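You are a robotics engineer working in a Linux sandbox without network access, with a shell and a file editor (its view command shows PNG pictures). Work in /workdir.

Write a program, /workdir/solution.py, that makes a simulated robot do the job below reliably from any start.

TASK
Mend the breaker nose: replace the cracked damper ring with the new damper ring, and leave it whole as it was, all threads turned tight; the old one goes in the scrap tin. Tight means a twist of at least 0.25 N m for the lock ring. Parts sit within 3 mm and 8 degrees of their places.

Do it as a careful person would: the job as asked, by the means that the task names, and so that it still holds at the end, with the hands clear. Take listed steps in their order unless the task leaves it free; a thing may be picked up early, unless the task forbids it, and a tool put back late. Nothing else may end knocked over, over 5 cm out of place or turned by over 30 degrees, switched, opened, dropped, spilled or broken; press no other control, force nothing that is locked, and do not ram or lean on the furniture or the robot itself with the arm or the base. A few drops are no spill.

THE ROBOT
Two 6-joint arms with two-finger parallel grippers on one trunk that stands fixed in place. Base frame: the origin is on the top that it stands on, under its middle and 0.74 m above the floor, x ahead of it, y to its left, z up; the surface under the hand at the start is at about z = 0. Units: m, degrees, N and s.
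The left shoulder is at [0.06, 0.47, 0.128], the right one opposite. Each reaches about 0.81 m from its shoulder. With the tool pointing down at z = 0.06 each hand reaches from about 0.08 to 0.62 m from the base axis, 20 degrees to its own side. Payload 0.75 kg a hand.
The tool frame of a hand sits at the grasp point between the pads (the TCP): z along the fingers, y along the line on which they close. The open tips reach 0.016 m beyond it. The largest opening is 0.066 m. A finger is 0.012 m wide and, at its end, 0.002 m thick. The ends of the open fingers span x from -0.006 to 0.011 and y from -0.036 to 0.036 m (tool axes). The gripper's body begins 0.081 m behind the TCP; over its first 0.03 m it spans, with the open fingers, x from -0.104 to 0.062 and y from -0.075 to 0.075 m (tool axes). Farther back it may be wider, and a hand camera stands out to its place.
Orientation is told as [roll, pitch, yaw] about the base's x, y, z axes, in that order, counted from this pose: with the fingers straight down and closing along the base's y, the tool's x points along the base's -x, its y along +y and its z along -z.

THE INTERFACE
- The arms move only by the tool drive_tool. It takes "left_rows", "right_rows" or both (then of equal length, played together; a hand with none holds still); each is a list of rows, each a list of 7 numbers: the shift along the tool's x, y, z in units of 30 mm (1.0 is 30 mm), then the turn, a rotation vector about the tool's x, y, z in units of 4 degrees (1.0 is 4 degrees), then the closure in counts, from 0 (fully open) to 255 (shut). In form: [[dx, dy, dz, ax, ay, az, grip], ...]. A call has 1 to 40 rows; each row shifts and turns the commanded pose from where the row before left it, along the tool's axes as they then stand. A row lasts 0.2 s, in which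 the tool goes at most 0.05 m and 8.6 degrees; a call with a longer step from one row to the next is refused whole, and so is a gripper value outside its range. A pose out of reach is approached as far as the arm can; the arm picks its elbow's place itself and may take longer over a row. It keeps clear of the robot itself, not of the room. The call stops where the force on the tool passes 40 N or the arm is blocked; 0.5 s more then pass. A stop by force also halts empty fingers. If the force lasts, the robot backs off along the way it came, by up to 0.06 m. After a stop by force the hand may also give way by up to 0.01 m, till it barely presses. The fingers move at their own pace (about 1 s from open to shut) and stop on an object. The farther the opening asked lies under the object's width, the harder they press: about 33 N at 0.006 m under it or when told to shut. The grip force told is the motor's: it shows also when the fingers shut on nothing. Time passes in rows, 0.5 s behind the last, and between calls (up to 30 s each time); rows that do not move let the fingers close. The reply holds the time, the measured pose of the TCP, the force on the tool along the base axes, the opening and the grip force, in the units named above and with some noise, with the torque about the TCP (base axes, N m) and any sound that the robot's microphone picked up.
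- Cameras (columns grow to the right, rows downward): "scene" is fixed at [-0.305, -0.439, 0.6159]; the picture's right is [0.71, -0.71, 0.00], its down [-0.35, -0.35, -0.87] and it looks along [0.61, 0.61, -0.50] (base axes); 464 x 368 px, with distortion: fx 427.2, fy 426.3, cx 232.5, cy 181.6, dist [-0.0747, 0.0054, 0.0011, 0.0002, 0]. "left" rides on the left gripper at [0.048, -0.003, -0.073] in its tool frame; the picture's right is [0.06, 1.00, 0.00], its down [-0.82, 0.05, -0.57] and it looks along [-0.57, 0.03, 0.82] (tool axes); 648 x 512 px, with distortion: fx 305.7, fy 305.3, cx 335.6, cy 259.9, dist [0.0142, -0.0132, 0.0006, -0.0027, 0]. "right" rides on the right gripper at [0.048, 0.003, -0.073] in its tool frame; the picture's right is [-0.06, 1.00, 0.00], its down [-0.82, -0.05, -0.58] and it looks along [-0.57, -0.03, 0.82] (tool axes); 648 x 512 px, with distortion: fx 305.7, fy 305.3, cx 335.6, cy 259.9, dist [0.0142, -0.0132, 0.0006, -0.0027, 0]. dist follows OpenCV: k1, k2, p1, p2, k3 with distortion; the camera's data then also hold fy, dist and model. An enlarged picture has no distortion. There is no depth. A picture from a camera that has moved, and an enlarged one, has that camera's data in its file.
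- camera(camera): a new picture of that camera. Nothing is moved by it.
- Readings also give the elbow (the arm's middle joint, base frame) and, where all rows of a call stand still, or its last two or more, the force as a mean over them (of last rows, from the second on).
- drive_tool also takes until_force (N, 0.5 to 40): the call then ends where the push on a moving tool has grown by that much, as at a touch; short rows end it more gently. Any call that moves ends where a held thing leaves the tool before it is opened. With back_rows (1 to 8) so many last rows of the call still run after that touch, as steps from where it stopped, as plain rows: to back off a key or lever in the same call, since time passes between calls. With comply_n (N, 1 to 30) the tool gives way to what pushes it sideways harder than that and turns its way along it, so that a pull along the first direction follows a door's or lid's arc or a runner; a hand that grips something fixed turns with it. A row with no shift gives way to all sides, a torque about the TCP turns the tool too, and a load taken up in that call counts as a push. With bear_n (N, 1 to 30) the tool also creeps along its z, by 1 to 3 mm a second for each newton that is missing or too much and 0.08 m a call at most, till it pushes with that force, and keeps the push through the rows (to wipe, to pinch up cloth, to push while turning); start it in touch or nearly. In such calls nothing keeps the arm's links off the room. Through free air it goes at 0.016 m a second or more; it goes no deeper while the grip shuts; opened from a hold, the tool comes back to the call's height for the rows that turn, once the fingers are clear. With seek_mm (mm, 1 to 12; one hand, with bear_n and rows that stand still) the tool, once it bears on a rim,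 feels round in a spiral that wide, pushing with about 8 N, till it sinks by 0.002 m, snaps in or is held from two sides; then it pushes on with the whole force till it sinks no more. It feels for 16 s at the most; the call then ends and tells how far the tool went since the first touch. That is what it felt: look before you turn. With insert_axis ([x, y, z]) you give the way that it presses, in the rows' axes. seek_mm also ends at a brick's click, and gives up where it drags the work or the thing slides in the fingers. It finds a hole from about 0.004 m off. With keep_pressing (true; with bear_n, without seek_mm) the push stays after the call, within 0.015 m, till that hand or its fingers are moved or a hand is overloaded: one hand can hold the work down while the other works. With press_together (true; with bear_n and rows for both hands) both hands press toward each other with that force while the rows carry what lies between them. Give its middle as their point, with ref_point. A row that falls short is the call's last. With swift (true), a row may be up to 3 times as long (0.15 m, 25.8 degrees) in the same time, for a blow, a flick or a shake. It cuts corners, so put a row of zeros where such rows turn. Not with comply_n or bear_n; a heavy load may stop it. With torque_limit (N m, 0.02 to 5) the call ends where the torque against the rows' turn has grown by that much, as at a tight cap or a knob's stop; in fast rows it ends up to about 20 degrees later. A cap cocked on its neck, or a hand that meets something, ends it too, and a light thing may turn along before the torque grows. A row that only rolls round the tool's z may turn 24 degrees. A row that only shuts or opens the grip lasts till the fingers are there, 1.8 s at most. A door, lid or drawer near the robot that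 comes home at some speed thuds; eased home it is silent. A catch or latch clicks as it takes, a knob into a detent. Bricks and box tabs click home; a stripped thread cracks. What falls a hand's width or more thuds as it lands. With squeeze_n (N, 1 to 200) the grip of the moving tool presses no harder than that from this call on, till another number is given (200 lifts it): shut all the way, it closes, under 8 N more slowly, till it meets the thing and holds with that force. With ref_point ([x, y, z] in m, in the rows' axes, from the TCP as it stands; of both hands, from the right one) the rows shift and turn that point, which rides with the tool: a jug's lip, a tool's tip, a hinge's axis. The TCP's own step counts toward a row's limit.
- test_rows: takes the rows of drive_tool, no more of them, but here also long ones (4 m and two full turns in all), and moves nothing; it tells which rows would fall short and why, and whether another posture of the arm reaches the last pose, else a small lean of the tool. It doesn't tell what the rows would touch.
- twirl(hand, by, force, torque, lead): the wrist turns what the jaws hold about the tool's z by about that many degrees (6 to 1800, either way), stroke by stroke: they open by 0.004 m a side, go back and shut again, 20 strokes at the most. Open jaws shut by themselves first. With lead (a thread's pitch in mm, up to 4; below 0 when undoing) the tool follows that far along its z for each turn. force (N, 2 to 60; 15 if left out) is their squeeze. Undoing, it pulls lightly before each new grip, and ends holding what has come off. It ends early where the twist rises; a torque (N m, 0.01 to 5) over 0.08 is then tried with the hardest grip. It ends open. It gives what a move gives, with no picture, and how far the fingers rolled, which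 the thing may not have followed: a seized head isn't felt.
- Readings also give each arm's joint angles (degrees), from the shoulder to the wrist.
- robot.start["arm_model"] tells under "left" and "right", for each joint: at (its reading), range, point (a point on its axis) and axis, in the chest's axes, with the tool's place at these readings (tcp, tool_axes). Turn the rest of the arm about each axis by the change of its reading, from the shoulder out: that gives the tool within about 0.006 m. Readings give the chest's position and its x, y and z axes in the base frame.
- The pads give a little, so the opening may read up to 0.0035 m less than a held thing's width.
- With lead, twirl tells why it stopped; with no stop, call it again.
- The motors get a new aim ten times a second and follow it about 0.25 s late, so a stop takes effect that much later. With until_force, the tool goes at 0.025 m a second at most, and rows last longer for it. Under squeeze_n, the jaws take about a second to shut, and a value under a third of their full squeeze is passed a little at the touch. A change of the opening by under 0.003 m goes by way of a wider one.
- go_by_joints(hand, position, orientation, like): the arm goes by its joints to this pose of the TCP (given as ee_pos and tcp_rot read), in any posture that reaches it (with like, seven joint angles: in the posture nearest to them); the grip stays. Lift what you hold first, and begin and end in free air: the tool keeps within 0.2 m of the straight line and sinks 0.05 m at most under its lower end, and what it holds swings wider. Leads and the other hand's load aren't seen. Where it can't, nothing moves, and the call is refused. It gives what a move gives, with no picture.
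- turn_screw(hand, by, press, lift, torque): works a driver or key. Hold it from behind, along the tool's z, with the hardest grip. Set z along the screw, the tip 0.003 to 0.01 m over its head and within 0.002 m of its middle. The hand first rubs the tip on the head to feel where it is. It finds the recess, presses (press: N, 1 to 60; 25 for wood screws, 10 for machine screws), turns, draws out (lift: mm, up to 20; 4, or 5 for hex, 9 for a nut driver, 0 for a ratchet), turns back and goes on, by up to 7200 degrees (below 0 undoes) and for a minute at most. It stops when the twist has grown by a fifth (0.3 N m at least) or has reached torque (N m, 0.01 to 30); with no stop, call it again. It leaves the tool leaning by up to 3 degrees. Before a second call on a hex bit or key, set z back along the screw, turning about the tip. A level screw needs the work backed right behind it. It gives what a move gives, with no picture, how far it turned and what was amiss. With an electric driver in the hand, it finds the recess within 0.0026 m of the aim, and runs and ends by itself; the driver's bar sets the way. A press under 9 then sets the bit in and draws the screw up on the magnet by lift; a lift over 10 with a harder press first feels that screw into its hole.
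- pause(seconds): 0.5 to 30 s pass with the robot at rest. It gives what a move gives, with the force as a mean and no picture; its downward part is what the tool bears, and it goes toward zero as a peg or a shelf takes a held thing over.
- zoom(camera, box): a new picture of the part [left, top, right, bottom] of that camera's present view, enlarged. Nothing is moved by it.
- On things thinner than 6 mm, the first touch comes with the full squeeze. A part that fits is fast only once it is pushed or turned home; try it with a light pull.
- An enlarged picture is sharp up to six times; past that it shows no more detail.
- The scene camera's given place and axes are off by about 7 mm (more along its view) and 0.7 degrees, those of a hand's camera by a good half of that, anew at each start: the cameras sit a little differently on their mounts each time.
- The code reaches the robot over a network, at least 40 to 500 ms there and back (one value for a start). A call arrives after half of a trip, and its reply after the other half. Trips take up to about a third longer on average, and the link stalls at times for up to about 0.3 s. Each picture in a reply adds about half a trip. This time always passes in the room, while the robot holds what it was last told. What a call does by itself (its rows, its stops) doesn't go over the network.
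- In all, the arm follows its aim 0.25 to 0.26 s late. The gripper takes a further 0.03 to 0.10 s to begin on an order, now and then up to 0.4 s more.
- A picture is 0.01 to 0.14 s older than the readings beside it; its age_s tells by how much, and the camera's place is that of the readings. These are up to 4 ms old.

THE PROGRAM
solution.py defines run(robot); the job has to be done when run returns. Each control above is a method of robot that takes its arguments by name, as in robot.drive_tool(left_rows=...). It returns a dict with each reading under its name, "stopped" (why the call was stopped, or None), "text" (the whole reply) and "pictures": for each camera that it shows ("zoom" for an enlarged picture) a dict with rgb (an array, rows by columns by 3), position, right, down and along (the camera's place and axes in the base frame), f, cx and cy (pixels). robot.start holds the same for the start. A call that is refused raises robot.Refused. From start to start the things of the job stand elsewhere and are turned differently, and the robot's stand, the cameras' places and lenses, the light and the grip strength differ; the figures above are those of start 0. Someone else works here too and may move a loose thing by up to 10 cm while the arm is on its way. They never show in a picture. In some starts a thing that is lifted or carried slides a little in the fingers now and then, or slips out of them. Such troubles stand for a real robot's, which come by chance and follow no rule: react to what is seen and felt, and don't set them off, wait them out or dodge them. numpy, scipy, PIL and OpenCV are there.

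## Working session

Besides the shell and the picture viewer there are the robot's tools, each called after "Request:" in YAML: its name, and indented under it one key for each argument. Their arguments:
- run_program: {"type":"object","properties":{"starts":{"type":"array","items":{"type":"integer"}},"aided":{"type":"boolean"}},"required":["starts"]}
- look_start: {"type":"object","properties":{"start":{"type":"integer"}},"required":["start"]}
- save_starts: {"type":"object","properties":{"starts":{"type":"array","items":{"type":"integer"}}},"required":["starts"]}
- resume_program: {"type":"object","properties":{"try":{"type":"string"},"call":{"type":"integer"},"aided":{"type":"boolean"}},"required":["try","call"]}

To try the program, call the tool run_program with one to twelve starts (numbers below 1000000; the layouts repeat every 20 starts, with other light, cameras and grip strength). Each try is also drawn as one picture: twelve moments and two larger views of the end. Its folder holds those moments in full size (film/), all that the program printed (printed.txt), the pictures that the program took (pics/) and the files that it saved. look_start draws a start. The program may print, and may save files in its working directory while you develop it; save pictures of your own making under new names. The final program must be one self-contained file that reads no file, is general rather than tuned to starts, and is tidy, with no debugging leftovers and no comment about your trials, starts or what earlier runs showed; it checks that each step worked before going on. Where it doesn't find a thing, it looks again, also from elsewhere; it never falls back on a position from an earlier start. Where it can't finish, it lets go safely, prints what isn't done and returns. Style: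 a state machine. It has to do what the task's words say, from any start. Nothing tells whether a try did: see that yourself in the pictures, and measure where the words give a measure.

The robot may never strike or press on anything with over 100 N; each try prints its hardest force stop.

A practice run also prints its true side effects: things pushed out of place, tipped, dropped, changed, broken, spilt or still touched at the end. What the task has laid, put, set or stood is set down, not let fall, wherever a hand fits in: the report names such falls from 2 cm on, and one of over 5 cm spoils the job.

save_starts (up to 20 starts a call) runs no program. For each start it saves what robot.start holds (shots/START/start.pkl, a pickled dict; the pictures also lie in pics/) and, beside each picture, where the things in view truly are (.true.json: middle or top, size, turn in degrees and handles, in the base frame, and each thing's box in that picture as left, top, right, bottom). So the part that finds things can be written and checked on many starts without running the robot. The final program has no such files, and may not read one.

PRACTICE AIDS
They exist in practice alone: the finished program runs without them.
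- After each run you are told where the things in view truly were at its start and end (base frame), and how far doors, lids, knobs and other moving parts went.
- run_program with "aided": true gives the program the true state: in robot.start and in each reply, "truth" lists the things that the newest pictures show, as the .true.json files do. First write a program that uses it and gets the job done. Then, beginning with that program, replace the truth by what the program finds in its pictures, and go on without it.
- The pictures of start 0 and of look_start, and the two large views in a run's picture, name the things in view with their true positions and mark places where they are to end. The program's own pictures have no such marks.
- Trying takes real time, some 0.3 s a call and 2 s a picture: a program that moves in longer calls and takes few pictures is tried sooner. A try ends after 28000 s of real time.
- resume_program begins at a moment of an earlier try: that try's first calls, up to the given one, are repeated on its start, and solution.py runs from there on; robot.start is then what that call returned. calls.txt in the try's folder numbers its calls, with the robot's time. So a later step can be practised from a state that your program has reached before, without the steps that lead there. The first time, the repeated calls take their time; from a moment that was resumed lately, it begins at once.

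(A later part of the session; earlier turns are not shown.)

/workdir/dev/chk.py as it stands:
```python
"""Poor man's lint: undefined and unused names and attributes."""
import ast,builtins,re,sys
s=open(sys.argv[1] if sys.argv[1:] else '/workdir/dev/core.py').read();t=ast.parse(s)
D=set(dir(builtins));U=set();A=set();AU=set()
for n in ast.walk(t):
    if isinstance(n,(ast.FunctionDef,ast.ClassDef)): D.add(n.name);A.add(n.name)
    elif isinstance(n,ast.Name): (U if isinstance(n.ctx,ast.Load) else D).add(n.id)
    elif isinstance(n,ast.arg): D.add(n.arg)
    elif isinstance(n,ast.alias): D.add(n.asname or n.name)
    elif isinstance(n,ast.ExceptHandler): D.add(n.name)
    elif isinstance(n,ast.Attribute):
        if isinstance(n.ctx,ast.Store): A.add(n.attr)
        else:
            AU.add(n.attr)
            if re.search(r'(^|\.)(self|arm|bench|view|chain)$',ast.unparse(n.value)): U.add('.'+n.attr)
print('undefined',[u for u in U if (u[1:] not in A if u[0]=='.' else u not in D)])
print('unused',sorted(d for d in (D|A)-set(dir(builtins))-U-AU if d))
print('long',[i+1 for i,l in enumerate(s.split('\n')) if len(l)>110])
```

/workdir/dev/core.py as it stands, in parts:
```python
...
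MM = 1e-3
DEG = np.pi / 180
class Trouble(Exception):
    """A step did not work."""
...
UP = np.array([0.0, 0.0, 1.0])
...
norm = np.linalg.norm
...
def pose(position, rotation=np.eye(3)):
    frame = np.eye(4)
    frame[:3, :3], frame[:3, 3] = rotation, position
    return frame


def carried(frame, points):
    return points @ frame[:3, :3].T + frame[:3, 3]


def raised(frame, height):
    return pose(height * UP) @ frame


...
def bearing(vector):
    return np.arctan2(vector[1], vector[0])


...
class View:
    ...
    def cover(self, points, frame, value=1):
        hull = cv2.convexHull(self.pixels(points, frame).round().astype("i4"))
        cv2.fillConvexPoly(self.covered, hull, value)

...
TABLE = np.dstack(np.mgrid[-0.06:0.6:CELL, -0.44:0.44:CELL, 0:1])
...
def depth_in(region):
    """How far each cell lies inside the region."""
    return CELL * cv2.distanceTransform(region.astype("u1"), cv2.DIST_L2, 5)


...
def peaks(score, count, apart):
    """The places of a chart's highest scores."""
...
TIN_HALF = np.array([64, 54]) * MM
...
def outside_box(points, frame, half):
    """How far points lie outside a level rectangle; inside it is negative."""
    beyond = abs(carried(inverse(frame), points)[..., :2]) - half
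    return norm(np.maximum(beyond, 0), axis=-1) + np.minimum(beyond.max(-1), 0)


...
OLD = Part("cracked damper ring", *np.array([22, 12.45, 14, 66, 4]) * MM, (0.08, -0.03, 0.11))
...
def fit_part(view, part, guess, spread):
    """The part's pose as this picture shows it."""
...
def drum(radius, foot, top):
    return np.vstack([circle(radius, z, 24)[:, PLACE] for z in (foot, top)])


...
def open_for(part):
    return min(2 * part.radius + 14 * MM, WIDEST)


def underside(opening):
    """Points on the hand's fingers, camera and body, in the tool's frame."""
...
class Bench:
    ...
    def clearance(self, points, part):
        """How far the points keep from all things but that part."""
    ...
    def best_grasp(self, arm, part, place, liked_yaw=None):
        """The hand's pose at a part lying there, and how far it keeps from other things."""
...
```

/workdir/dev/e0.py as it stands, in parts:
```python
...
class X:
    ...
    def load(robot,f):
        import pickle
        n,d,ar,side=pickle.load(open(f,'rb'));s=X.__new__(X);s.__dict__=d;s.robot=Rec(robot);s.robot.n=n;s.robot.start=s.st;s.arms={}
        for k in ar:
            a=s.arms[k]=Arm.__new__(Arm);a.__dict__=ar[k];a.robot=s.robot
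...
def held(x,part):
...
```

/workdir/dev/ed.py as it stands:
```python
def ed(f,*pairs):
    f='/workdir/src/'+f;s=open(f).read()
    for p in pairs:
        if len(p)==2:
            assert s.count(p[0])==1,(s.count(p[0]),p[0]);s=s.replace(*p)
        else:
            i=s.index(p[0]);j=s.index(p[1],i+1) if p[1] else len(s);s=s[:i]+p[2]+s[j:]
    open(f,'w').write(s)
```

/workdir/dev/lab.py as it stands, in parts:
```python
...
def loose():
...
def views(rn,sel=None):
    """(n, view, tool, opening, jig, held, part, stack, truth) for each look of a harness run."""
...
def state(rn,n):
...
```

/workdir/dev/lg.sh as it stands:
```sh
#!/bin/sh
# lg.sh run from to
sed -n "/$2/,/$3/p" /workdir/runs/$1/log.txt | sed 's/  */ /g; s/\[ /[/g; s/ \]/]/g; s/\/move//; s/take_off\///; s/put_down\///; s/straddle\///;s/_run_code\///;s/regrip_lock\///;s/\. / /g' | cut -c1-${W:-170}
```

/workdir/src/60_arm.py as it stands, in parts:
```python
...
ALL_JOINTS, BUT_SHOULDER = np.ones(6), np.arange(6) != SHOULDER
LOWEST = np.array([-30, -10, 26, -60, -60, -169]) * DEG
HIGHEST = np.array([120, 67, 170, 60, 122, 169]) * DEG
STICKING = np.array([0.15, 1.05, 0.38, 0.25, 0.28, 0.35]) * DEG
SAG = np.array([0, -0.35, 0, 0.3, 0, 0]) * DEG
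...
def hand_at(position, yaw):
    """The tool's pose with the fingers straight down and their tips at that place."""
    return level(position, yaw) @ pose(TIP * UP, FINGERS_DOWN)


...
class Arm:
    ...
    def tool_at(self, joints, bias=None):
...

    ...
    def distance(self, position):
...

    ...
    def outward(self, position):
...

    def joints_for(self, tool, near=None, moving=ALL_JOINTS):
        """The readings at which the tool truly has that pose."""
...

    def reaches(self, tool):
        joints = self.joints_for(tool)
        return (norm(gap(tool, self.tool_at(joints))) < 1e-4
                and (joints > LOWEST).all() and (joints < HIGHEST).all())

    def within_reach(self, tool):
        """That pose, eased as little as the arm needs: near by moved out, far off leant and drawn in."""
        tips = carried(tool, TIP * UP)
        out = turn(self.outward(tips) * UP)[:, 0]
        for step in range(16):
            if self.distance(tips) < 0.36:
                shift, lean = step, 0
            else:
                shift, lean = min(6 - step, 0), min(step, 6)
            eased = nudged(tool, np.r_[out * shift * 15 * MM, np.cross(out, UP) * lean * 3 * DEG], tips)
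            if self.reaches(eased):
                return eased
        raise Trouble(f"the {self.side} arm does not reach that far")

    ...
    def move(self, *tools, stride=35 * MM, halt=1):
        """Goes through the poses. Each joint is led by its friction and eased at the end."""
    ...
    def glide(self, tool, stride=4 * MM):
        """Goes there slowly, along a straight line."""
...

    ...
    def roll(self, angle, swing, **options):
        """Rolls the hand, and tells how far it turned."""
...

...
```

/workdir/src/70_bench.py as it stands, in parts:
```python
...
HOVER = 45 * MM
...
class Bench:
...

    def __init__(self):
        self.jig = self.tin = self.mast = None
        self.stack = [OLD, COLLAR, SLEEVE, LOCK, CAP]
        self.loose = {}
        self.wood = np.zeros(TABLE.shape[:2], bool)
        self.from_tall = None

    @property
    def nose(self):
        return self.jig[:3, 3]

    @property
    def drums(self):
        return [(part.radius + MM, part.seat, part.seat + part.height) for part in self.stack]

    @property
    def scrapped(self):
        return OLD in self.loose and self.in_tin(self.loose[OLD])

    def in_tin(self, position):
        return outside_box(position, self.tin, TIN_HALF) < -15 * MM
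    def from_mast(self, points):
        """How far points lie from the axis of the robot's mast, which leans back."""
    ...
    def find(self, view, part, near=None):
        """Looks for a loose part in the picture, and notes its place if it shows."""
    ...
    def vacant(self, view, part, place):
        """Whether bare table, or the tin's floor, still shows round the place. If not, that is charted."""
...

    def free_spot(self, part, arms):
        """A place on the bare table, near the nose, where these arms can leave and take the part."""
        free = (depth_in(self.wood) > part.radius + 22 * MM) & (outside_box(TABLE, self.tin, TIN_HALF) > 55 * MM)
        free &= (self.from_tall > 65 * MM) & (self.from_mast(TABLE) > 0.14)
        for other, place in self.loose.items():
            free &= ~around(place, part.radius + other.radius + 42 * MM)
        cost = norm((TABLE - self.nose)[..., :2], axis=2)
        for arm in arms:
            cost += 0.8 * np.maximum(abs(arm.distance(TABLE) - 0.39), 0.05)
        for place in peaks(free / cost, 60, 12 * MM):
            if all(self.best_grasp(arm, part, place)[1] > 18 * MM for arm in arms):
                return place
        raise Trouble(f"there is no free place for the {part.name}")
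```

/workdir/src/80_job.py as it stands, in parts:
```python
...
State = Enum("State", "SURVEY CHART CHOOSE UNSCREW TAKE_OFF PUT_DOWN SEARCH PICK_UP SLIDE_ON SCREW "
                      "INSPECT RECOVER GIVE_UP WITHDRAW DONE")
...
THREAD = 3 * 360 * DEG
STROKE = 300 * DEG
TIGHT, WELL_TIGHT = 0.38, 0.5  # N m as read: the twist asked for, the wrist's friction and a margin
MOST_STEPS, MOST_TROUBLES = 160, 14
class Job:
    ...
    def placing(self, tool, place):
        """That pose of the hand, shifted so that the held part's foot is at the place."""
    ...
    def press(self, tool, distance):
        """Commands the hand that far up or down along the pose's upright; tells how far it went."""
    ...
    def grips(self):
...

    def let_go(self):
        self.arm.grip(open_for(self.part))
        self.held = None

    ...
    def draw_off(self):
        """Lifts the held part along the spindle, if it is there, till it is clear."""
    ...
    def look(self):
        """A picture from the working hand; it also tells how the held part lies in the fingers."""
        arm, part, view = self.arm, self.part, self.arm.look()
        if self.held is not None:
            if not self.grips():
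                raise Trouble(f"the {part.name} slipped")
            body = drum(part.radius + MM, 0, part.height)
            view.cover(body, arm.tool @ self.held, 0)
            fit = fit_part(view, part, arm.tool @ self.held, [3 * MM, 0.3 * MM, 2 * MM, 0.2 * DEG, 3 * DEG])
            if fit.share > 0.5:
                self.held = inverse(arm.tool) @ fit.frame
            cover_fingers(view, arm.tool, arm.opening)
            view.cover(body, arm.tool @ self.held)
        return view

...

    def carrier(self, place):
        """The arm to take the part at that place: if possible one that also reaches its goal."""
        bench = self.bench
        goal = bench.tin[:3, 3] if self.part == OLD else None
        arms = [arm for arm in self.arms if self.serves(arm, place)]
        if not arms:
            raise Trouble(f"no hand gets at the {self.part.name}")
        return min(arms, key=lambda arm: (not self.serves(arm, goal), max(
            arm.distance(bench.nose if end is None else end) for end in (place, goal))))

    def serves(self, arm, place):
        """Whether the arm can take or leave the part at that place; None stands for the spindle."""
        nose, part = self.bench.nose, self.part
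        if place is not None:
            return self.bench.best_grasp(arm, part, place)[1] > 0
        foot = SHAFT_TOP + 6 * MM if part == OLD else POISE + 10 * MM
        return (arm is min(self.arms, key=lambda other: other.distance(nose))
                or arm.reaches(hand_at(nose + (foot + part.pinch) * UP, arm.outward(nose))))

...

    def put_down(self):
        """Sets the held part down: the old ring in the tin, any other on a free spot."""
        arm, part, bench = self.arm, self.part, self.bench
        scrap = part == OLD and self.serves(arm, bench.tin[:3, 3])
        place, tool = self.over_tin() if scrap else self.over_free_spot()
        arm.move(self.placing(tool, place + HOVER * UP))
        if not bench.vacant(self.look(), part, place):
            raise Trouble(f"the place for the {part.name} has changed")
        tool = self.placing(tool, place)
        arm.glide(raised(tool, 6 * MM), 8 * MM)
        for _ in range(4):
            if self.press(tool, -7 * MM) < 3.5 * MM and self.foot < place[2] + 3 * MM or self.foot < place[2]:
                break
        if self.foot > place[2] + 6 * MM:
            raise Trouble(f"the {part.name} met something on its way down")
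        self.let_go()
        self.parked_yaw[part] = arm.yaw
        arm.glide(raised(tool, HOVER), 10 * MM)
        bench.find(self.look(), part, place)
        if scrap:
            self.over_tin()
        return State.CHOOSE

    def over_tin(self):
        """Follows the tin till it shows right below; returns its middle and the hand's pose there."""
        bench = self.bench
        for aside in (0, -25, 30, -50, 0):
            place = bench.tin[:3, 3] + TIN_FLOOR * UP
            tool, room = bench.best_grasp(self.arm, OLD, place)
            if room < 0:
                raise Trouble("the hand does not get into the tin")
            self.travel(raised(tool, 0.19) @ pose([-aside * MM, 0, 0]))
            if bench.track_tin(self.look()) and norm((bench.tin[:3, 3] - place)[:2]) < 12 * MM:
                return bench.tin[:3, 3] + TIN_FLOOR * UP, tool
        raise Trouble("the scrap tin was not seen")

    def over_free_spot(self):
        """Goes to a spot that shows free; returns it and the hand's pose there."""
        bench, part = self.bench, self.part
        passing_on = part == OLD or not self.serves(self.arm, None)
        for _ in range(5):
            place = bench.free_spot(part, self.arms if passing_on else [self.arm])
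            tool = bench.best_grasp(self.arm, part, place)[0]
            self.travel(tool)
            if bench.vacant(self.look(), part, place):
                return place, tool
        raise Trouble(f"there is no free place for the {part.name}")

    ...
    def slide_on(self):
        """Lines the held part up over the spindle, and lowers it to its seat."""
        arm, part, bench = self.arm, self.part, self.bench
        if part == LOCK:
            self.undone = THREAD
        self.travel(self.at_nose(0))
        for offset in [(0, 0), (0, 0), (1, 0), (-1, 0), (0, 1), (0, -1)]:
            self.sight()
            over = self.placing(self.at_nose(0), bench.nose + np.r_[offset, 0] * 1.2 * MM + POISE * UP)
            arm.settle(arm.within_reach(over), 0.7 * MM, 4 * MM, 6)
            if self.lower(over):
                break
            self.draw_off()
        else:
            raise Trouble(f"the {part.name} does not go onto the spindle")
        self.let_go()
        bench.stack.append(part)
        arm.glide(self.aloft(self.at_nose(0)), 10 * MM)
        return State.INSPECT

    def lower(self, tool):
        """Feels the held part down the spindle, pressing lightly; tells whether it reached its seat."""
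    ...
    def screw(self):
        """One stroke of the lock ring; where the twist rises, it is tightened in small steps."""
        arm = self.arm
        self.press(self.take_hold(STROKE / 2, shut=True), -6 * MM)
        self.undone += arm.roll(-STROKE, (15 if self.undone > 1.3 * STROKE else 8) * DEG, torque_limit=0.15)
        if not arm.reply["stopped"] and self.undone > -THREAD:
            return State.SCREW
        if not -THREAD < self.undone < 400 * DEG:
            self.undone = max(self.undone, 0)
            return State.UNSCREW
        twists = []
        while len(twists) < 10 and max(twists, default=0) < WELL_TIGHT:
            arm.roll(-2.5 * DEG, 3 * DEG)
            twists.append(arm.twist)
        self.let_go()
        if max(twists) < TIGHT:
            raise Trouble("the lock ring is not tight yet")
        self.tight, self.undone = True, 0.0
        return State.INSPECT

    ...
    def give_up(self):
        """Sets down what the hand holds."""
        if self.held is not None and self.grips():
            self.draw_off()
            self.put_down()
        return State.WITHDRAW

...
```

```bash
cd /workdir/dev; cat > t16.py <<'EOF'
from lab import *
for rn in ['017_start27','017_start39','017_start38']:
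    j=state(rn,131 if rn[-2:]!='39' else 138);b=j.bench;print(rn,j.part.name,j.arm.side,'tin',b.tin[:3,3]/MM,bearing(b.tin[:,0])/DEG,'nose',b.nose/MM,'mast',b.mast/MM,{p.name:v/MM for p,v in b.loose.items()})
    for a in j.arms:
        p=b.tin[:3,3];print(' ',a.side,a.shoulder/MM,a.distance(p),b.best_grasp(a,OLD,p)[1])
        for h in (8,53,180):
            t=hand_at(p+h*MM*UP,a.outward(p));print('    ',h,a.joints_for(t)/DEG,b.clearance(carried(t,underside(open_for(OLD))),OLD)/MM)
    T=[T for *_,T in views(rn,[30])]
EOF
python3 t16.py; python3 - <<'EOF'
import json,glob
for s in range(20):
    fs=glob.glob(f'/workdir/shots/{s}/pics/*scene*.true.json')+glob.glob(f'/workdir/shots/{s}/*scene*.true.json')
    if not fs: continue
    T=json.load(open(fs[0]));T=T if isinstance(T,list) else T.get('things',T)
    print(s,{t['name'][:8]:[round(x*1000) for x in t['centre'][:2]] for t in T if 'centre' in t and t['name'] in('scrap tin','dust cap','new damper ring')})
EOF
```

```text
017_start27 cracked damper ring right tin [ 148. -284.    0.] 84.0 nose [167.  -37.6   0. ] mast [-13.6 -31.3   0.5] {'new damper ring': array([ 76.2, 167.4,  -0.4]), 'dust cap': array([ 171. , -150. ,   -0.1]), 'lock ring': array([  91.7, -131.2,   -0.5]), 'grip sleeve': array([ 263.7, -215.1,   -0.8]), 'thrust collar': array([114.4,  66.1,   0.4])}
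  left [ 47.  441.3   0. ] 0.7323246536494742 -1
     8 [81.2 72.2  6.1  3.1 99.1 -0.2] 3.9999999999999964
     53 [ 81.2  68.9   5.7   3.1 102.8  -0.2] 18.745185072944988
     180 [ 81.3  59.9   5.7   2.8 111.8  -0.4] 110.91095087393188
  right [  45.7 -503.4    0. ] 0.24205506651390452 -1
     8 [ 66.5  -6.4 140.6  -5.2  44.4   0.3] 3.9999999999999964
     53 [ 66.5 -13.  136.4  -5.2  55.2   0.3] 18.75882026529769
     180 [ 66.5 -22.1 118.4  -5.2  82.3   0.3] 126.00000000000003
017_start39 cracked damper ring right tin [ 214. -236.    0.] 88.0 nose [259.4  10.4  -0. ] mast [26.3 20.2  0.2] {'new damper ring': array([ 236.4, -107.6,    0.4]), 'dust cap': array([168.3, -58.8,  -0.2]), 'lock ring': array([ 319.6, -109.4,   -0.4]), 'grip sleeve': array([157.5,  74.3,  -0.4]), 'thrust collar': array([ 112.9, -118.1,   -0.3])}
  left [ 83. 496.   0.] 0.7436770038571484 -1
     8 [ 80.6  72.6   6.1  -3.5 102.7   0.3] 3.9999999999999964
     53 [ 80.6  69.3   5.7  -3.4 106.3   0.4] 18.80033951353583
     180 [ 80.5  60.5   5.7  -3.2 114.7   0.6] 128.5803933620453
  right [  89.1 -455.3    0. ] 0.2523620289214437 -1
     8 [ 61.5  -4.3 138.7  -4.4  44.7   0.3] 4.17874358031676
     53 [ 61.5 -10.8 134.7  -4.4  55.2   0.3] 19.364229751903196
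     180 [ 61.5 -19.8 116.9  -4.4  82.    0.3] 126.00000000000003
017_start38 cracked damper ring right tin [ 164. -242.    0.] 56.0 nose [232.4 -10.9  -0. ] mast [-2.1  1.7  0.3] {'new damper ring': array([111.4, -15.9,  -0.4]), 'dust cap': array([ 277.8, -114.2,    0.1]), 'lock ring': array([142.2, -93. ,  -0.6]), 'grip sleeve': array([ 334.2, -174. ,    0.2]), 'thrust collar': array([  66.5, -122.3,    0.1])}
  left [ 70.1 474.1   0. ] 0.7221831157789133 -1
     8 [ 81.2  72.2   6.9  -0.3 100.6  -1.2] 7.34778915015786
     53 [ 81.2  69.2   5.7  -0.3 104.7  -1.2] 21.811437777161135
     180 [ 81.3  60.    5.7  -0.3 113.7  -1.1] 127.93159307837487
  right [  45.7 -470.4    0. ] 0.2572511582757179 0.015192315739981687
     8 [ 65.1  -3.6 137.6  -3.5  46.6  -0.9] 4.572032765584941
     53 [ 65.1  -9.9 133.6  -3.5  56.9  -0.9] 19.16982966698678
     180 [ 65.1 -18.9 116.   -3.5  83.5  -0.9] 126.00000000000003
0 {'new damp': [289, 136], 'dust cap': [285, 40], 'scrap ti': [175, -59]}
1 {'new damp': [219, 215], 'dust cap': [235, -10], 'scrap ti': [142, -137]}
2 {'new damp': [277, 255], 'dust cap': [235, 40], 'scrap ti': [151, -134]}
3 {'new damp': [320, 98], 'dust cap': [235, -10], 'scrap ti': [227, -168]}
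4 {'new damp': [266, 86], 'dust cap': [235, -10], 'scrap ti': [193, -207]}
5 {'new damp': [315, 137], 'dust cap': [285, 40], 'scrap ti': [300, -105]}
6 {'new damp': [211, 120], 'dust cap': [285, -10], 'scrap ti': [198, -217]}
7 {'new damp': [95, 196], 'dust cap': [185, -10], 'scrap ti': [165, -257]}
8 {'new damp': [306, 186], 'dust cap': [235, -10], 'scrap ti': [186, -251]}
9 {'new damp': [303, 80], 'dust cap': [235, -10], 'scrap ti': [184, -189]}
10 {'new damp': [326, 128], 'dust cap': [335, -10], 'scrap ti': [445, -183]}
11 {'new damp': [71, 117], 'dust cap': [235, -10], 'scrap ti': [248, -245]}
12 {'new damp': [283, 162], 'dust cap': [285, 40], 'scrap ti': [212, -148]}
13 {'new damp': [344, 128], 'dust cap': [285, -10], 'scrap ti': [319, -171]}
14 {'new damp': [247, -48], 'dust cap': [185, 40], 'scrap ti': [136, -202]}
15 {'new damp': [147, 24], 'dust cap': [235, -10], 'scrap ti': [275, -226]}
16 {'new damp': [295, 205], 'dust cap': [285, 40], 'scrap ti': [233, -143]}
17 {'new damp': [113, 86], 'dust cap': [235, -10], 'scrap ti': [182, -200]}
18 {'new damp': [114, -18], 'dust cap': [235, -10], 'scrap ti': [174, -243]}
19 {'new damp': [212, -129], 'dust cap': [235, -10], 'scrap ti': [192, -255]}
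```

```bash
cd /workdir; for r in runs/015_* runs/017_*; do echo $r $(grep -c "^== .* PICK_UP" $r/log.txt) $(grep "T new\|T tin\|T leaf\|T bar" $r/log.txt | grep -v "1[0-9][0-9]\.\]" | sed 's/  */ /g; s/tilt//; s/\. / /g' | grep "0\.\]" | tr -d '\n' | cut -c1-330); done
```

```text
runs/015_start20 6 T new [289 136 0.] 0 yaw 169.0 T tin [-110 -99 0.] 0 yaw -86.0 T leaf [247 129 0.] 0 yaw -88.0 T bar [-300 300 0.] 0 yaw -94.0
runs/015_start21 7 T new [219 215 0.] 0 yaw -90.0 T tin [ -93 -127 0.] 0 yaw -94.0 T leaf [252 86 0.] 0 yaw -87.0 T bar [-300 300 0.] 0 yaw -94.0
runs/015_start23 10 T new [320 98 0.] 0 yaw 147.0 T tin [ -8 -158 0.] 0 yaw -110.0 T leaf [258 131 0.] 0 yaw -92.0 T bar [-300 300 0.] 0 yaw -94.0
runs/015_start24 6 T new [266 86 0.] 0 yaw -176.0 T tin [ -42 -197 0.] 0 yaw -88.0 T leaf [261 102 0.] 0 yaw -86.0 T bar [-300 300 0.] 0 yaw -94.0
runs/015_start27 0 T new [ 95 196 0.] 0 yaw -4.0 T leaf [178 97 0.] 0 yaw -80.0 T tin [ -20 -247 0.] 0 yaw -96.0
runs/015_start30 7 T new [326 128 0.] 0 yaw 85.0 T leaf [167 159 0.] 0 yaw -90.0 T tin [ 109 -173 0.] 0 yaw -61.0 T bar [-300 300 0.] 0 yaw -94.0 T new [-180 -15 0.] 1 yaw 67.0
runs/015_start31 5 T leaf [272 117 0.] 0 yaw -88.0 T tin [ 13 -235 0.] 0 yaw -117.0 T bar [-300 300 0.] 0 yaw -94.0 T new [-164 127 0.] 0 yaw 94.0
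runs/015_start32 0 T new [283 162 0.] 0 yaw 31.0 T leaf [193 36 0.] 0 yaw -86.0 T tin [ -73 -188 0.] 0 yaw -92.0 T bar [-300 300 0.] 0 yaw -94.0
runs/015_start34 5 T new [247 -48 0.] 0 yaw -84.0 T leaf [243 37 0.] 0 yaw -82.0 T tin [ -49 -242 0.] 0 yaw -61.0 T bar [-300 300 0.] 0 yaw -94.0 T new [ 64 -88 0.] 0 yaw -84.0
runs/015_start35 5 T new [147 24 0.] 0 yaw 61.0 T tin [ 40 -216 0.] 0 yaw -90.0 T leaf [209 142 0.] 0 yaw -78.0 T bar [-300 300 0.] 0 yaw -94.0 T new [-88 32 0.] 0 yaw 61.0
runs/015_start38 6 T new [114 -18 0.] 0 yaw 36.0 T tin [ -61 -233 0.] 0 yaw -123.0 T leaf [246 48 0.] 0 yaw -85.0 T bar [-300 300 0.] 0 yaw -94.0
runs/015_start39 0 T new [ 212 -129 0.] 0 yaw -162.0 T tin [ -43 -245 0.] 0 yaw -91.0 T leaf [197 122 0.] 0 yaw -88.0 T bar [-300 300 0.] 0 yaw -94.0
runs/017_start20 5 T new [289 136 0.] 0 yaw 169.0 T tin [-110 -99 0.] 0 yaw -86.0 T leaf [247 129 0.] 0 yaw -88.0 T bar [-300 300 0.] 0 yaw -94.0
runs/017_start22 5 T new [277 255 0.] 0 yaw -21.0 T leaf [234 20 0.] 0 yaw -91.0 T tin [ -84 -174 0.] 0 yaw -91.0 T bar [-300 300 0.] 0 yaw -94.0
runs/017_start24 6 T new [266 86 0.] 0 yaw -176.0 T tin [ -42 -197 0.] 0 yaw -88.0 T leaf [261 102 0.] 0 yaw -86.0 T bar [-300 300 0.] 0 yaw -94.0
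runs/017_start26 5 T new [211 120 0.] 0 yaw -54.0 T tin [ -87 -207 0.] 0 yaw -79.0 T leaf [213 -49 0.] 0 yaw -100.0 T bar [-300 300 0.] 0 yaw -94.0
runs/017_start27 0 T new [ 95 196 0.] 0 yaw -4.0 T leaf [178 97 0.] 0 yaw -80.0 T tin [ -20 -247 0.] 0 yaw -96.0 T bar [-300 300 0.] 0 yaw -94.0
runs/017_start29 5 T new [303 80 0.] 0 yaw -21.0 T leaf [247 149 0.] 0 yaw -94.0 T tin [ -51 -179 0.] 0 yaw -127.0 T bar [-300 300 0.] 0 yaw -94.0
runs/017_start30 6 T new [326 128 0.] 0 yaw 85.0 T leaf [167 159 0.] 0 yaw -90.0 T tin [ 109 -173 0.] 0 yaw -61.0 T bar [-300 300 0.] 0 yaw -94.0 T new [ -7 139 0.] 0 yaw 85.0 T new [-185 -32 0.] 0 yaw 77.0
runs/017_start32 6 T new [283 162 0.] 0 yaw 31.0 T leaf [193 36 0.] 0 yaw -86.0 T tin [ -73 -188 0.] 0 yaw -92.0 T bar [-300 300 0.] 0 yaw -94.0
runs/017_start36 7 T new [295 205 0.] 0 yaw -72.0 T leaf [206 -40 0.] 0 yaw -87.0 T tin [ -52 -183 0.] 0 yaw -64.0 T bar [-300 300 0.] 0 yaw -94.0
runs/017_start37 5 T new [113 86 0.] 0 yaw -110.0 T leaf [218 88 0.] 0 yaw -81.0 T tin [ -53 -190 0.] 0 yaw -102.0 T bar [-300 300 0.] 0 yaw -94.0
runs/017_start38 6 T new [114 -18 0.] 0 yaw 36.0 T tin [ -61 -233 0.] 0 yaw -123.0 T leaf [246 48 0.] 0 yaw -85.0 T bar [-300 300 0.] 0 yaw -94.0
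runs/017_start39 0 T new [ 212 -129 0.] 0 yaw -162.0 T tin [ -43 -245 0.] 0 yaw -91.0 T leaf [197 122 0.] 0 yaw -88.0 T bar [-300 300 0.] 0 yaw -94.0
```

```bash
cd /workdir; for s in 24 32 36; do grep "^== " runs/017_start$s/log.txt | grep -v CHOOSE | awk '{printf "%s:%s:%s ", $2,$3,$4}'; echo; echo; done
```

```text
0:SURVEY:None 15:SURVEY:None 30:CHART:None 30:TAKE_OFF:cap 39:PUT_DOWN:cap 49:UNSCREW:lock 55:UNSCREW:lock 60:UNSCREW:lock 67:UNSCREW:lock 74:TAKE_OFF:lock 81:PUT_DOWN:lock 90:TAKE_OFF:sleeve 98:PUT_DOWN:sleeve 108:TAKE_OFF:collar 117:PUT_DOWN:collar 126:TAKE_OFF:old 134:PUT_DOWN:old 149:PICK_UP:new 158:SLIDE_ON:new 169:INSPECT:new 171:PICK_UP:collar 185:SLIDE_ON:collar 207:INSPECT:collar 212:PICK_UP:sleeve 224:SLIDE_ON:sleeve 237:INSPECT:sleeve 238:PICK_UP:lock 246:SLIDE_ON:lock 256:INSPECT:lock 257:SCREW:lock 267:SCREW:lock 276:SCREW:lock 283:SCREW:lock 301:INSPECT:lock 303:PICK_UP:cap 307:PICK_UP:cap 318:SLIDE_ON:cap 332:INSPECT:cap 333:WITHDRAW:cap 

0:SURVEY:None 15:SURVEY:None 30:CHART:None 33:TAKE_OFF:cap 39:PUT_DOWN:cap 49:UNSCREW:lock 55:UNSCREW:lock 61:UNSCREW:lock 67:UNSCREW:lock 73:TAKE_OFF:lock 81:PUT_DOWN:lock 90:TAKE_OFF:sleeve 98:PUT_DOWN:sleeve 108:TAKE_OFF:collar 116:PUT_DOWN:collar 126:TAKE_OFF:old 134:PUT_DOWN:old 146:PICK_UP:old 155:PUT_DOWN:old 170:PICK_UP:new 180:SLIDE_ON:new 191:INSPECT:new 192:PICK_UP:collar 200:SLIDE_ON:collar 211:INSPECT:collar 212:PICK_UP:sleeve 220:SLIDE_ON:sleeve 230:INSPECT:sleeve 231:PICK_UP:lock 239:SLIDE_ON:lock 249:INSPECT:lock 250:SCREW:lock 256:SCREW:lock 266:SCREW:lock 274:SCREW:lock 285:INSPECT:lock 287:PICK_UP:cap 299:SLIDE_ON:cap 313:INSPECT:cap 314:WITHDRAW:cap 

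0:SURVEY:None 15:SURVEY:None 30:CHART:None 33:TAKE_OFF:cap 40:PUT_DOWN:cap 50:UNSCREW:lock 56:UNSCREW:lock 64:UNSCREW:lock 73:UNSCREW:lock 82:TAKE_OFF:lock 90:PUT_DOWN:lock 99:TAKE_OFF:sleeve 109:PUT_DOWN:sleeve 118:TAKE_OFF:collar 127:PUT_DOWN:collar 137:TAKE_OFF:old 145:PUT_DOWN:old 157:PICK_UP:old 166:PUT_DOWN:old 182:PICK_UP:new 193:SLIDE_ON:new 203:INSPECT:new 204:PICK_UP:collar 214:SLIDE_ON:collar 215:RECOVER:collar 219:SEARCH:collar 226:PICK_UP:collar 237:SLIDE_ON:collar 249:INSPECT:collar 250:PICK_UP:sleeve 258:SLIDE_ON:sleeve 271:INSPECT:sleeve 272:PICK_UP:lock 280:SLIDE_ON:lock 302:INSPECT:lock 303:SCREW:lock 310:SCREW:lock 318:SCREW:lock 328:SCREW:lock 345:INSPECT:lock 347:PICK_UP:cap 355:SLIDE_ON:cap 366:INSPECT:cap 367:WITHDRAW:cap 
```

```bash
cd /workdir; W=170 dev/lg.sh 017_start24 '== 303 PICK' '== 318' | head -50;  W=170 dev/lg.sh 017_start24 '== 171 PICK' '== 212' | head -90
```

```text
== 303 PICK_UP cap t 555 real 527
304 r pick_up/travel 16 [-89.6 -72.6 173.5] [0.1 0.] j6 -131 w 47.5 g 0 [-0 2 -4.] -0.08 
305 look
 find cap [-86.4 -70.1 -0.4]
306 r pick_up 7 [-87.3 -72.6 51.] [-0.1 -0.2] j6 -132 w 47.5 g 0 [2 6 -1.] -0.04 
 T cap [-131 24 0.] tilt 0 yaw 41.0
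307 look
 find cap [-133.3 10.8 0.4]
== 307 CHOOSE cap t 561 real 534
== 307 PICK_UP cap t 561 real 534
308 r pick_up/travel 29 [-135.2 6.6 176.8] [0.1 0.3] j6 98 w 47.5 g 0 [-1 -4 -5.] -0.03 
 T cap [-133 28 0.] tilt 0 yaw 41.0
309 look
 find cap [-136.4 14.5 -0.4]
310 r pick_up 7 [-135.2 11.5 49.4] [0.1 -0.4] j6 99 w 47.5 g 0 [0 -3 -3.] -0.01 
311 look
 find cap [-135.6 14.3 -0.3]
312 r glide 8 [-135.3 10.7 8.5] [0.1 -0.2] j6 99 w 47.5 g 0 [-0 -2 -3.] -0.02 
313 r settle 5 [-135 11.2 5.4] [0.2 -0.3] j6 99 w 47.5 g 0 [0 6 -2.] -0.09 
314 r settle 4 [-136.1 11.3 4.2] [-0.2 -0.1] j6 99 w 47.5 g 0 [2 15 -3.] 0.03 
315 r settle 4 [-135 11.1 4.6] [0 -0.2] j6 99 w 47.5 g 0 [1 -1 -4.] -0.05 
316 r settle 4 [-135.1 12.7 6.4] [-0 0.1] j6 99 w 47.5 g 0 [1 14 -2.] 0.04 
317 r pick_up/pinch/grip 2 [-135.3 12.7 6.4] [-0 0.1] j6 99 w 32.6 g 33 [1 15 -0.] 0.04 
 T cap [-133 26 0.] tilt 0 yaw 41.0
318 r pick_up/glide 8 [-135.5 12.1 57.7] [0 0.7] j6 99 w 32.6 g 33 [-2 -13 -4.] -0.03 foot [-135.8 13.8 51.] 
 T cap [-133 26 51.] tilt 0 yaw 41.0
== 318 SLIDE_ON cap t 582 real 547
== 171 PICK_UP collar t 321 real 343
172 l pick_up/travel 19 [-104.1 56.1 168.5] [-0 1.2] j6 -132 w 56.0 g 0 [0 7 -6.] 0.0 
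173 look
 find collar [-100.7 54.3 -0.7]
174 l pick_up 7 [-101 56.3 39.] [-0 1.1] j6 -132 w 56.0 g 0 [2 -11 0.] 0.05 
175 look
 find collar [-99.8 55.3 0.]
176 l glide 8 [-100.1 58.8 -0.3] [-0.1 1.1] j6 -132 w 55.9 g 0 [-0 3 -1.] 0.01 
177 l settle 4 [-99.1 56.5 -0.4] [0.4 0.3] j6 -132 w 55.9 g 0 [0 -2 2.] 0.02 
178 l settle 4 [-99.8 56.9 0.2] [0.2 0.2] j6 -132 w 55.9 g 0 [0 -7 1.] 0.03 
179 l settle 4 [-100.2 57.3 2.2] [-0.2 0.6] j6 -132 w 55.9 g 0 [-3 8 -0.] -0.06 
180 l settle 4 [-99.7 57.9 2.3] [-0.1 0.8] j6 -132 w 55.9 g 0 [-2 14 -2.] 0.04 
181 l settle 4 [-100.1 53.9 4.9] [0.1 0.2] j6 -132 w 55.9 g 0 [-1 4 1.] 0.06 
182 l settle 4 [-100.6 54.2 4.3] [-0.1 0.2] j6 -132 w 55.9 g 0 [0 -1 4.] 0.05 
183 l settle 4 [-100.3 58 1.9] [0 1.] j6 -132 w 55.9 g 0 [-1 10 -1.] -0.02 
184 l pick_up/pinch/grip 2 [-100.7 58.1 2.] [-0.1 1.] j6 -132 w 41.1 g 33 [-0 1 2.] 0.01 
185 l pick_up/glide 8 [-101.2 58.2 46.5] [0 0.4] j6 -132 w 41.1 g 33 [-0 3 0.] 0.01 foot [-100.3 55.4 44.7] 
 T collar [-94 65 44.] tilt 1 yaw -18.0
== 185 SLIDE_ON collar t 345 real 357
186 l slide_on/travel 22 [-1.5 0.4 164.] [-0.7 1.3] j6 5 w 41.1 g 33 [4 -10 2.] -0.01 foot [-0.8 3.2 162.2] 
 T collar [-2 2 161.] tilt 2 yaw 129.0
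187 look
 part collar 0.33 36 tool [8.2 1.5 21.3] [-1 -0.8] world [-3.4 7.6 159.1] True
 jig 0.92 157 [1.1 -0.3 0.1]
188 l slide_on/settle 4 [-2.3 -2.2 155.1] [-0.4 0.7] j6 6 w 41.1 g 33 [6 -20 7.] 0.02 foot [-1.6 0.6 153.3] 
 T collar [-3 0 153.] tilt 1 yaw 129.0
189 l slide_on/settle 4 [-1.6 -1.6 159.3] [-0.2 0.8] j6 6 w 41.1 g 33 [-2 9 -5.] -0.02 foot [-0.9 1.2 157.4] 
 T collar [-3 0 157.] tilt 2 yaw 129.0
190 l slide_on/settle 4 [-2.7 -3.3 164.6] [-0.4 0.2] j6 6 w 41.1 g 33 [-2 6 -1.] 0.07 foot [-2 -0.5 162.7] 
 T collar [-4 -1 162.] tilt 1 yaw 129.0
191 l slide_on/settle 4 [-0.6 -3.1 164.1] [0 0.2] j6 6 w 41.1 g 33 [2 -7 5.] 0.05 foot [0.1 -0.3 162.2] 
 T collar [-2 -1 162.] tilt 1 yaw 129.0
192 l press/glide 6 [-1.6 -2.8 154.3] [-0.1 0.3] j6 5 w 41.1 g 33 [-6 20 -10.] -0.05 foot [-0.9 -0 152.5] 
 T collar [-3 -1 152.] tilt 1 yaw 129.0
193 l press/glide 6 [-1.4 -3.2 143.7] [-0.1 0.2] j6 6 w 41.1 g 33 [2 -7 2.] -0.03 foot [-0.7 -0.3 141.9] 
 T collar [-3 -1 141.] tilt 1 yaw 129.0
194 l press/glide 6 [-1.2 -3.3 135.6] [0 0.] j6 5 w 41.1 g 33 [-3 9 -3.] -0.01 foot [-0.5 -0.4 133.7] 
 T collar [-2 -2 133.] tilt 1 yaw 129.0
195 l press/glide 6 [-0.9 -3.6 135.4] [0.4 -0.8] j6 6 w 41.1 g 33 [1 -8 12.] -0.01 foot [-0.2 -0.8 133.6] 
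196 l press/glide 6 [-0.4 -3.9 134.7] [0.5 -0.8] j6 5 w 41.1 g 33 [-3 13 -1.] -0.04 foot [0.3 -1.1 132.8] 
 T collar [-2 -2 132.] tilt 3 yaw 130.0
197 l draw_off/glide 5 [-1.3 -2.9 135.9] [-0.5 0.9] j6 5 w 41.1 g 33 [-5 17 -10.] -0.02 foot [-0.6 -0.1 134.1] 
 T collar [-2 -1 132.] tilt 5 yaw 130.0
198 l draw_off/glide 12 [-1.8 -2.8 168.4] [-0.3 1.1] j6 5 w 41.1 g 33 [-6 17 -12.] 0.01 foot [-1.1 0.1 166.6] 
 T collar [-3 -1 165.] tilt 5 yaw 130.0
199 look
 part collar 0.43 48 tool [1.7 1.1 20.7] [-0 -0.8] world [-1.4 -1.6 164.2] True
 jig 0.95 160 [1.3 -0.3 0.1]
200 l slide_on/settle 4 [-0.6 -3 161.7] [-0.2 0.1] j6 5 w 41.1 g 33 [1 -4 0.] 0.02 foot [0.1 -0.2 159.8] 
 T collar [-2 -1 158.] tilt 4 yaw 130.0
201 l press/glide 6 [-0.3 -2.5 150.4] [-0 0.3] j6 5 w 41.1 g 34 [3 -5 -0.] -0.05 foot [0.4 0.3 148.5] 
 T collar [-2 -1 147.] tilt 4 yaw 130.0
202 l press/glide 6 [-1 -3.4 138.1] [-0.2 0.2] j6 5 w 41.1 g 33 [-3 7 -4.] 0.04 foot [-0.3 -0.6 136.2] 
 T collar [-2 -1 135.] tilt 4 yaw 130.0
203 l press/glide 6 [-0.7 -3.2 134.9] [0.3 -0.4] j6 6 w 41.1 g 33 [3 -8 8.] 0.0 foot [0 -0.4 133.] 
 T collar [-2 -1 132.] tilt 4 yaw 130.0
204 l press/glide 6 [1 -1.9 117.6] [-0.1 0.9] j6 6 w 41.1 g 33 [1 -1 -4.] 0.01 foot [1.7 1 115.8] 
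 T collar [0 0 114.] tilt 5 yaw 130.0
205 l press/glide 13 [1.6 -1.7 80.5] [0.2 0.2] j6 6 w 41.1 g 34 [2 -7 8.] 0.0 foot [2.3 1.1 78.7] 
 T collar [0 0 80.] tilt 0 yaw 130.0
206 l slide_on/let_go/grip 2 [1.9 -2.5 80.4] [0.3 -0.] j6 6 w 55.8 g 0 [2 -4 4.] -0.04 foot [2.6 0.4 78.5] 
207 l slide_on/glide 13 [-0.2 -0.5 164.3] [-0.4 1.3] j6 5 w 55.8 g 0 [2 -6 -0.] 0.02 
== 207 INSPECT collar t 386 real 388
208 l seen_on_spindle/travel 4 [-0.7 -0.4 164.8] [-0.9 2.6] j6 5 w 55.8 g 0 [-0 0 -3.] 0.01 
209 look
 jig 0.95 244 [-0.1 -0.3 -0.1]
 spindle collar 78.5
== 209 CHOOSE collar t 387 real 390
210 l rest/travel 12 [-92.5 161.9 305.8] [0.4 -1.] j6 6 w 55.8 g 0 [-0 5 -1.] -0.01 
211 l rest/travel 11 [88.5 325 319.2] [-0.3 -0.] j6 5 w 55.8 g 0 [-1 1 -9.] -0.08 
212 r use/travel 10 [-9.4 -169 304.8] [0.4 0.9] j6 -1 w 58.6 g 0 [-5 -11 -11.] -0.03 
== 212 PICK_UP sleeve t 396 real 395
```

```bash
cd /workdir/dev; python3 - <<'EOF'
from ed import ed
ed('60_arm.py',
("LOWEST = np.array([-30, -10, 26,","LOWEST = np.array([-30, -17, 26,"),
("STICKING = ","ELBOW_IN = np.array([0, 7, 0, 0, 0, 0]) * DEG\nSTICKING = "),
('''    def reaches(self, tool):
        joints = self.joints_for(tool)
        return (norm(gap(tool, self.tool_at(joints))) < 1e-4
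                and (joints > LOWEST).all() and''','''    def reaches(self, tool, margin=0):
        joints = self.joints_for(tool)
        return (norm(gap(tool, self.tool_at(joints))) < 1e-4
                and (joints > LOWEST + margin).all() and'''),
("if self.reaches(eased):","if self.reaches(eased, ELBOW_IN):"))
ed('80_job.py',
('''            body = drum(part.radius + MM, 0, part.height)
            view.cover(body, arm.tool @ self.held, 0)
            fit = fit_part(view, part, arm.tool @ self.held, [3 * MM, 0.3 * MM, 2 * MM, 0.2 * DEG, 3 * DEG])
            if fit.share > 0.5:
                self.held = inverse(arm.tool) @ fit.frame
''','''            body = drum(part.radius + MM, 0, part.height)
            centred = arm.tool @ pose(self.held[:3, 3] * [1, 0, 1], FINGERS_DOWN)
            view.cover(body, centred, 0)
            fit = fit_part(view, part, centred, [3 * MM, 0.3 * MM, 3.3 * MM, 0.2 * DEG, 3 * DEG])
            self.held = inverse(arm.tool) @ (fit.frame if fit.share > 0.5 else centred)
'''),
('''        if not arm.reply["stopped"] and self.undone > -THREAD:''','''        if "torque" not in str(arm.reply["stopped"]) and self.undone > -THREAD:'''),
('''        twists = []
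        while len(twists) < 10 and max(twists, default=0) < WELL_TIGHT:
            arm.roll(-2.5 * DEG, 3 * DEG)
            twists.append(arm.twist)
        self.let_go()
        if max(twists) < TIGHT:
            raise Trouble("the lock ring is not tight yet")
''','''        twists = []
        while sum(twist >= TIGHT for twist in twists) < 2:
            if len(twists) == 10:
                raise Trouble("the lock ring is not tight yet")
            arm.roll(-2.5 * DEG, 3 * DEG)
            twists.append(arm.twist)
        self.let_go()
'''),
("TIGHT, WELL_TIGHT = 0.38, 0.5  #","TIGHT = 0.4  #"),
)
EOF
cd ..; for r in runs/015_* runs/017_* runs/014_*; do echo $r $(grep "screw/roll 1 " $r/log.txt | sed "s/\['stops.*//" | awk '{print $NF}'); done
```

```text
runs/015_start20
runs/015_start21 0.23 0.26 0.38 0.39 0.47 0.5
runs/015_start23 0.32 0.27 0.34 0.43 0.41 0.46 0.55
runs/015_start24
runs/015_start27
runs/015_start30
runs/015_start31 0.28 0.33 0.31 0.38 0.45 0.46 0.42 0.42 0.39 0.53
runs/015_start32
runs/015_start34 0.24 0.45 0.51
runs/015_start35 0.29 0.34 0.44 0.47 0.47 0.57
runs/015_start38
runs/015_start39
runs/017_start20 0.24 0.3 0.35 0.37 0.41 0.48 0.5
runs/017_start22 0.34 0.38 0.41 0.46 0.51
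runs/017_start24 0.29 0.29 0.3 0.38 0.38 0.46 0.46 0.41 0.35 0.33
runs/017_start26 0.25 0.3 0.34 0.34 0.44 0.48 0.45 0.44 0.35 0.4
runs/017_start27
runs/017_start29 0.25 0.29 0.29 0.36 0.48 0.5
runs/017_start30 0.08 0.44 0.49 0.48 0.4 0.33 0.39 0.22 0.54
runs/017_start32 0.18 0.5
runs/017_start36 0.28 0.27 0.31 0.35 0.38 0.41 0.5
runs/017_start37 0.35 0.41 0.46 0.52
runs/017_start38 0.2 0.35 0.37 0.36 0.42 0.47 0.54
runs/017_start39
runs/014_start5 0.24 0.27 0.32 0.32 0.39 0.34 0.39 0.42
runs/014_start8 0.13 0.39 0.39 0.42 0.42 0.43 0.46
```

```bash
cd /workdir/dev; python3 - <<'EOF'
from ed import ed
ed('80_job.py',
('''        twists = []
        while sum(twist >= TIGHT for twist in twists) < 2:
            if len(twists) == 10:
                raise Trouble("the lock ring is not tight yet")
            arm.roll(-2.5 * DEG, 3 * DEG)
            twists.append(arm.twist)
        self.let_go()
''','''        twists = [0, 0]
        while len(twists) < 12 and twists[-2] < WELL_TIGHT:
            arm.roll(-2.5 * DEG, 3 * DEG)
            twists = sorted([*twists, arm.twist])
        self.let_go()
        if twists[-2] < TIGHT:
            raise Trouble("the lock ring is not tight yet")
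'''),
("TIGHT = 0.4  #","TIGHT, WELL_TIGHT = 0.36, 0.44  #"),
('''"""One stroke of the lock ring; where the twist rises, it is tightened in small steps."""''',
 '''"""One stroke of the lock ring. Where the twist rises, it goes on till two readings say tight."""'''),
('''            if self.lower(over):
                break
            self.draw_off()
        else:
            raise Trouble(f"the {part.name} does not go onto the spindle")
''','''            if self.lower(over):
                break
            if attempt and self.foot < self.seat + 10 * MM:
                self.let_go()
                raise Trouble(f"the {part.name} stops short of its seat and is gripped anew")
            self.draw_off()
        else:
            raise Trouble(f"the {part.name} does not go onto the spindle")
'''),
("for offset in [(0, 0), (0, 0), (1, 0), (-1, 0), (0, 1), (0, -1)]:","for attempt, offset in enumerate([(0, 0), (0, 0), (1, 0), (-1, 0), (0, 1), (0, -1)]):"),
('''    def put_down(self):''','''    def over_tin(self):''','''    def put_down(self):
        """Sets the held part down: the old ring in the tin, any other on a free spot."""
        arm, part = self.arm, self.part
        if not self.serves(arm, self.goal):
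            self.set_down(*self.over_free_spot(self.arms))
        elif part == OLD:
            self.set_down(*self.over_tin())
            self.over_tin()
        else:
            self.set_down(*self.over_free_spot([arm]))
        return State.CHOOSE

    def set_down(self, place, tool):
        """Lowers the held part till it touches there, lets go, and looks where it lies."""
        arm, part, bench = self.arm, self.part, self.bench
        arm.move(self.placing(tool, place + HOVER * UP))
        if not bench.vacant(self.look(), part, place):
            raise Trouble(f"the place for the {part.name} has changed")
        tool = self.placing(tool, place)
        arm.glide(raised(tool, 6 * MM), 8 * MM)
        for _ in range(4):
            stalled = self.press(tool, -7 * MM) < 3.5 * MM
            if self.foot < place[2] + (3 * MM if stalled else 0):
                break
        if self.foot > place[2] + 6 * MM:
            raise Trouble(f"the {part.name} met something on its way down")
        self.let_go()
        self.parked_yaw[part] = arm.yaw
        arm.glide(raised(tool, HOVER), 10 * MM)
        bench.find(self.look(), part, place)

'''),
('''    def over_free_spot(self):
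        """Goes to a spot that shows free; returns it and the hand's pose there."""
        bench, part = self.bench, self.part
        passing_on = part == OLD or not self.serves(self.arm, None)
        for _ in range(5):
            place = bench.free_spot(part, self.arms if passing_on else [self.arm])''','''    def over_free_spot(self, arms):
        """Goes to a spot within reach of these arms that shows free; returns it and the hand's pose."""
        bench, part = self.bench, self.part
        for _ in range(5):
            place = bench.free_spot(part, arms)'''),
('''        bench = self.bench
        goal = bench.tin[:3, 3] if self.part == OLD else None
        arms = [arm''','''        bench, goal = self.bench, self.goal
        arms = [arm'''),
('''    def carrier(self, place):''','''    @property
    def goal(self):
        """Where the part belongs; None stands for the spindle, here and below."""
        return self.bench.tin[:3, 3] if self.part == OLD else None

    def carrier(self, place):'''),
('''at that place; None stands for the spindle."""''','''at that place."""'''),
('''        """Sets down what the hand holds."""
        if self.held is not None and self.grips():
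            self.draw_off()
            self.put_down()
''','''        """Sets down what the hand holds: on the table, or else on the spindle."""
        if self.held is not None and self.grips():
            try:
                self.draw_off()
                self.set_down(*self.over_free_spot([self.arm]))
            except Trouble:
                if self.held is not None and self.grips():
                    self.slide_on()
'''))
ed('70_bench.py',('''    def free_spot(self, part, arms):''',None,'''    def free_spot(self, part, arms):
        """A place on the bare table, near the nose, where these arms can leave and take the part."""
        room = [depth_in(self.wood) - part.radius - 4 * MM, outside_box(TABLE, self.tin, TIN_HALF) - 37 * MM,
                self.from_tall - 47 * MM, self.from_mast(TABLE) - 122 * MM]
        room += [norm((TABLE - place)[..., :2], axis=2) - part.radius - other.radius - 24 * MM
                 for other, place in self.loose.items()]
        cost = norm((TABLE - self.nose)[..., :2], axis=2)
        for arm in arms:
            cost += 0.8 * np.maximum(abs(arm.distance(TABLE) - 0.39), 0.05)
        for spare in (18 * MM, 6 * MM):
            for place in peaks((np.min(room, 0) > spare) / cost, 60, 12 * MM):
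                if all(self.best_grasp(arm, part, place)[1] > spare for arm in arms):
                    return place
        raise Trouble(f"there is no free place for the {part.name}")
'''))
EOF
grep -n "held is not None and self.grips()" ../src/80_job.py; cd ..; python3 dev/build.py dev/j.py; python3 dev/chk.py; cat dev/build.py
```

```text
477:        if self.held is not None and self.grips():
489:        if self.held is not None and self.grips():
494:                if self.held is not None and self.grips():
undefined []
unused ['_', '__init__', 'choose', 'give_up', 'inspect', 'pick_up', 'put_down', 'recover', 'screw', 'search', 'survey', 'take_off', 'unscrew', 'withdraw']
long [515, 549, 658, 1227]
import glob,sys,os
def source(): return '\n\n'.join(open(f).read() for f in sorted(glob.glob('/workdir/src/*.py')))
if __name__=='__main__':
    s=source(); open('/workdir/dev/core.py','w').write(s)
    if len(sys.argv)>1:
        if sys.argv[1]!='final':
            open('/workdir/dev/exp.py','w').write('from core import *\nimport core\n'+'\n'.join(open(f).read() for f in sys.argv[1:]))
            s='''import sys; sys.path.insert(0,'/workdir/dev')
import exp
def run(robot):
    out=sys.stdout; sys.stdout=open('log.txt','w',buffering=1)
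    try: r=exp.run(robot)
    finally: sys.stdout=out
    print(r)
'''
        open('/workdir/solution.py','w').write(s)
```

```bash
cd /workdir/dev; sed -i 's/if self.held is not None and self.grips():/if self.holding:/' ../src/80_job.py; python3 - <<'EOF'
from ed import ed
ed('80_job.py',('''    def let_go(self):''','''    @property
    def holding(self):
        return self.held is not None and self.grips()

    def let_go(self):'''))
EOF
cd ..; python3 dev/build.py dev/j.py; python3 dev/chk.py; cd dev; python3 t16.py | grep -v "^     "
```

```text
undefined []
unused ['_', '__init__', 'choose', 'give_up', 'inspect', 'pick_up', 'put_down', 'recover', 'screw', 'search', 'survey', 'take_off', 'unscrew', 'withdraw']
long [515, 549, 658, 1231]
017_start27 cracked damper ring right tin [ 148. -284.    0.] 84.0 nose [167.  -37.6   0. ] mast [-13.6 -31.3   0.5] {'new damper ring': array([ 76.2, 167.4,  -0.4]), 'dust cap': array([ 171. , -150. ,   -0.1]), 'lock ring': array([  91.7, -131.2,   -0.5]), 'grip sleeve': array([ 263.7, -215.1,   -0.8]), 'thrust collar': array([114.4,  66.1,   0.4])}
  left [ 47.  441.3   0. ] 0.7323246536494742 -1
  right [  45.7 -503.4    0. ] 0.24205506651390452 0.014701838425560833
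017_start39 cracked damper ring right tin [ 214. -236.    0.] 88.0 nose [259.4  10.4  -0. ] mast [26.3 20.2  0.2] {'new damper ring': array([ 236.4, -107.6,    0.4]), 'dust cap': array([168.3, -58.8,  -0.2]), 'lock ring': array([ 319.6, -109.4,   -0.4]), 'grip sleeve': array([157.5,  74.3,  -0.4]), 'thrust collar': array([ 112.9, -118.1,   -0.3])}
  left [ 83. 496.   0.] 0.7436770038571484 -1
  right [  89.1 -455.3    0. ] 0.2523620289214437 0.015424059194121572
017_start38 cracked damper ring right tin [ 164. -242.    0.] 56.0 nose [232.4 -10.9  -0. ] mast [-2.1  1.7  0.3] {'new damper ring': array([111.4, -15.9,  -0.4]), 'dust cap': array([ 277.8, -114.2,    0.1]), 'lock ring': array([142.2, -93. ,  -0.6]), 'grip sleeve': array([ 334.2, -174. ,    0.2]), 'thrust collar': array([  66.5, -122.3,    0.1])}
  left [ 70.1 474.1   0. ] 0.7221831157789133 -1
  right [  45.7 -470.4    0. ] 0.2572511582757179 0.015192315739981687
```

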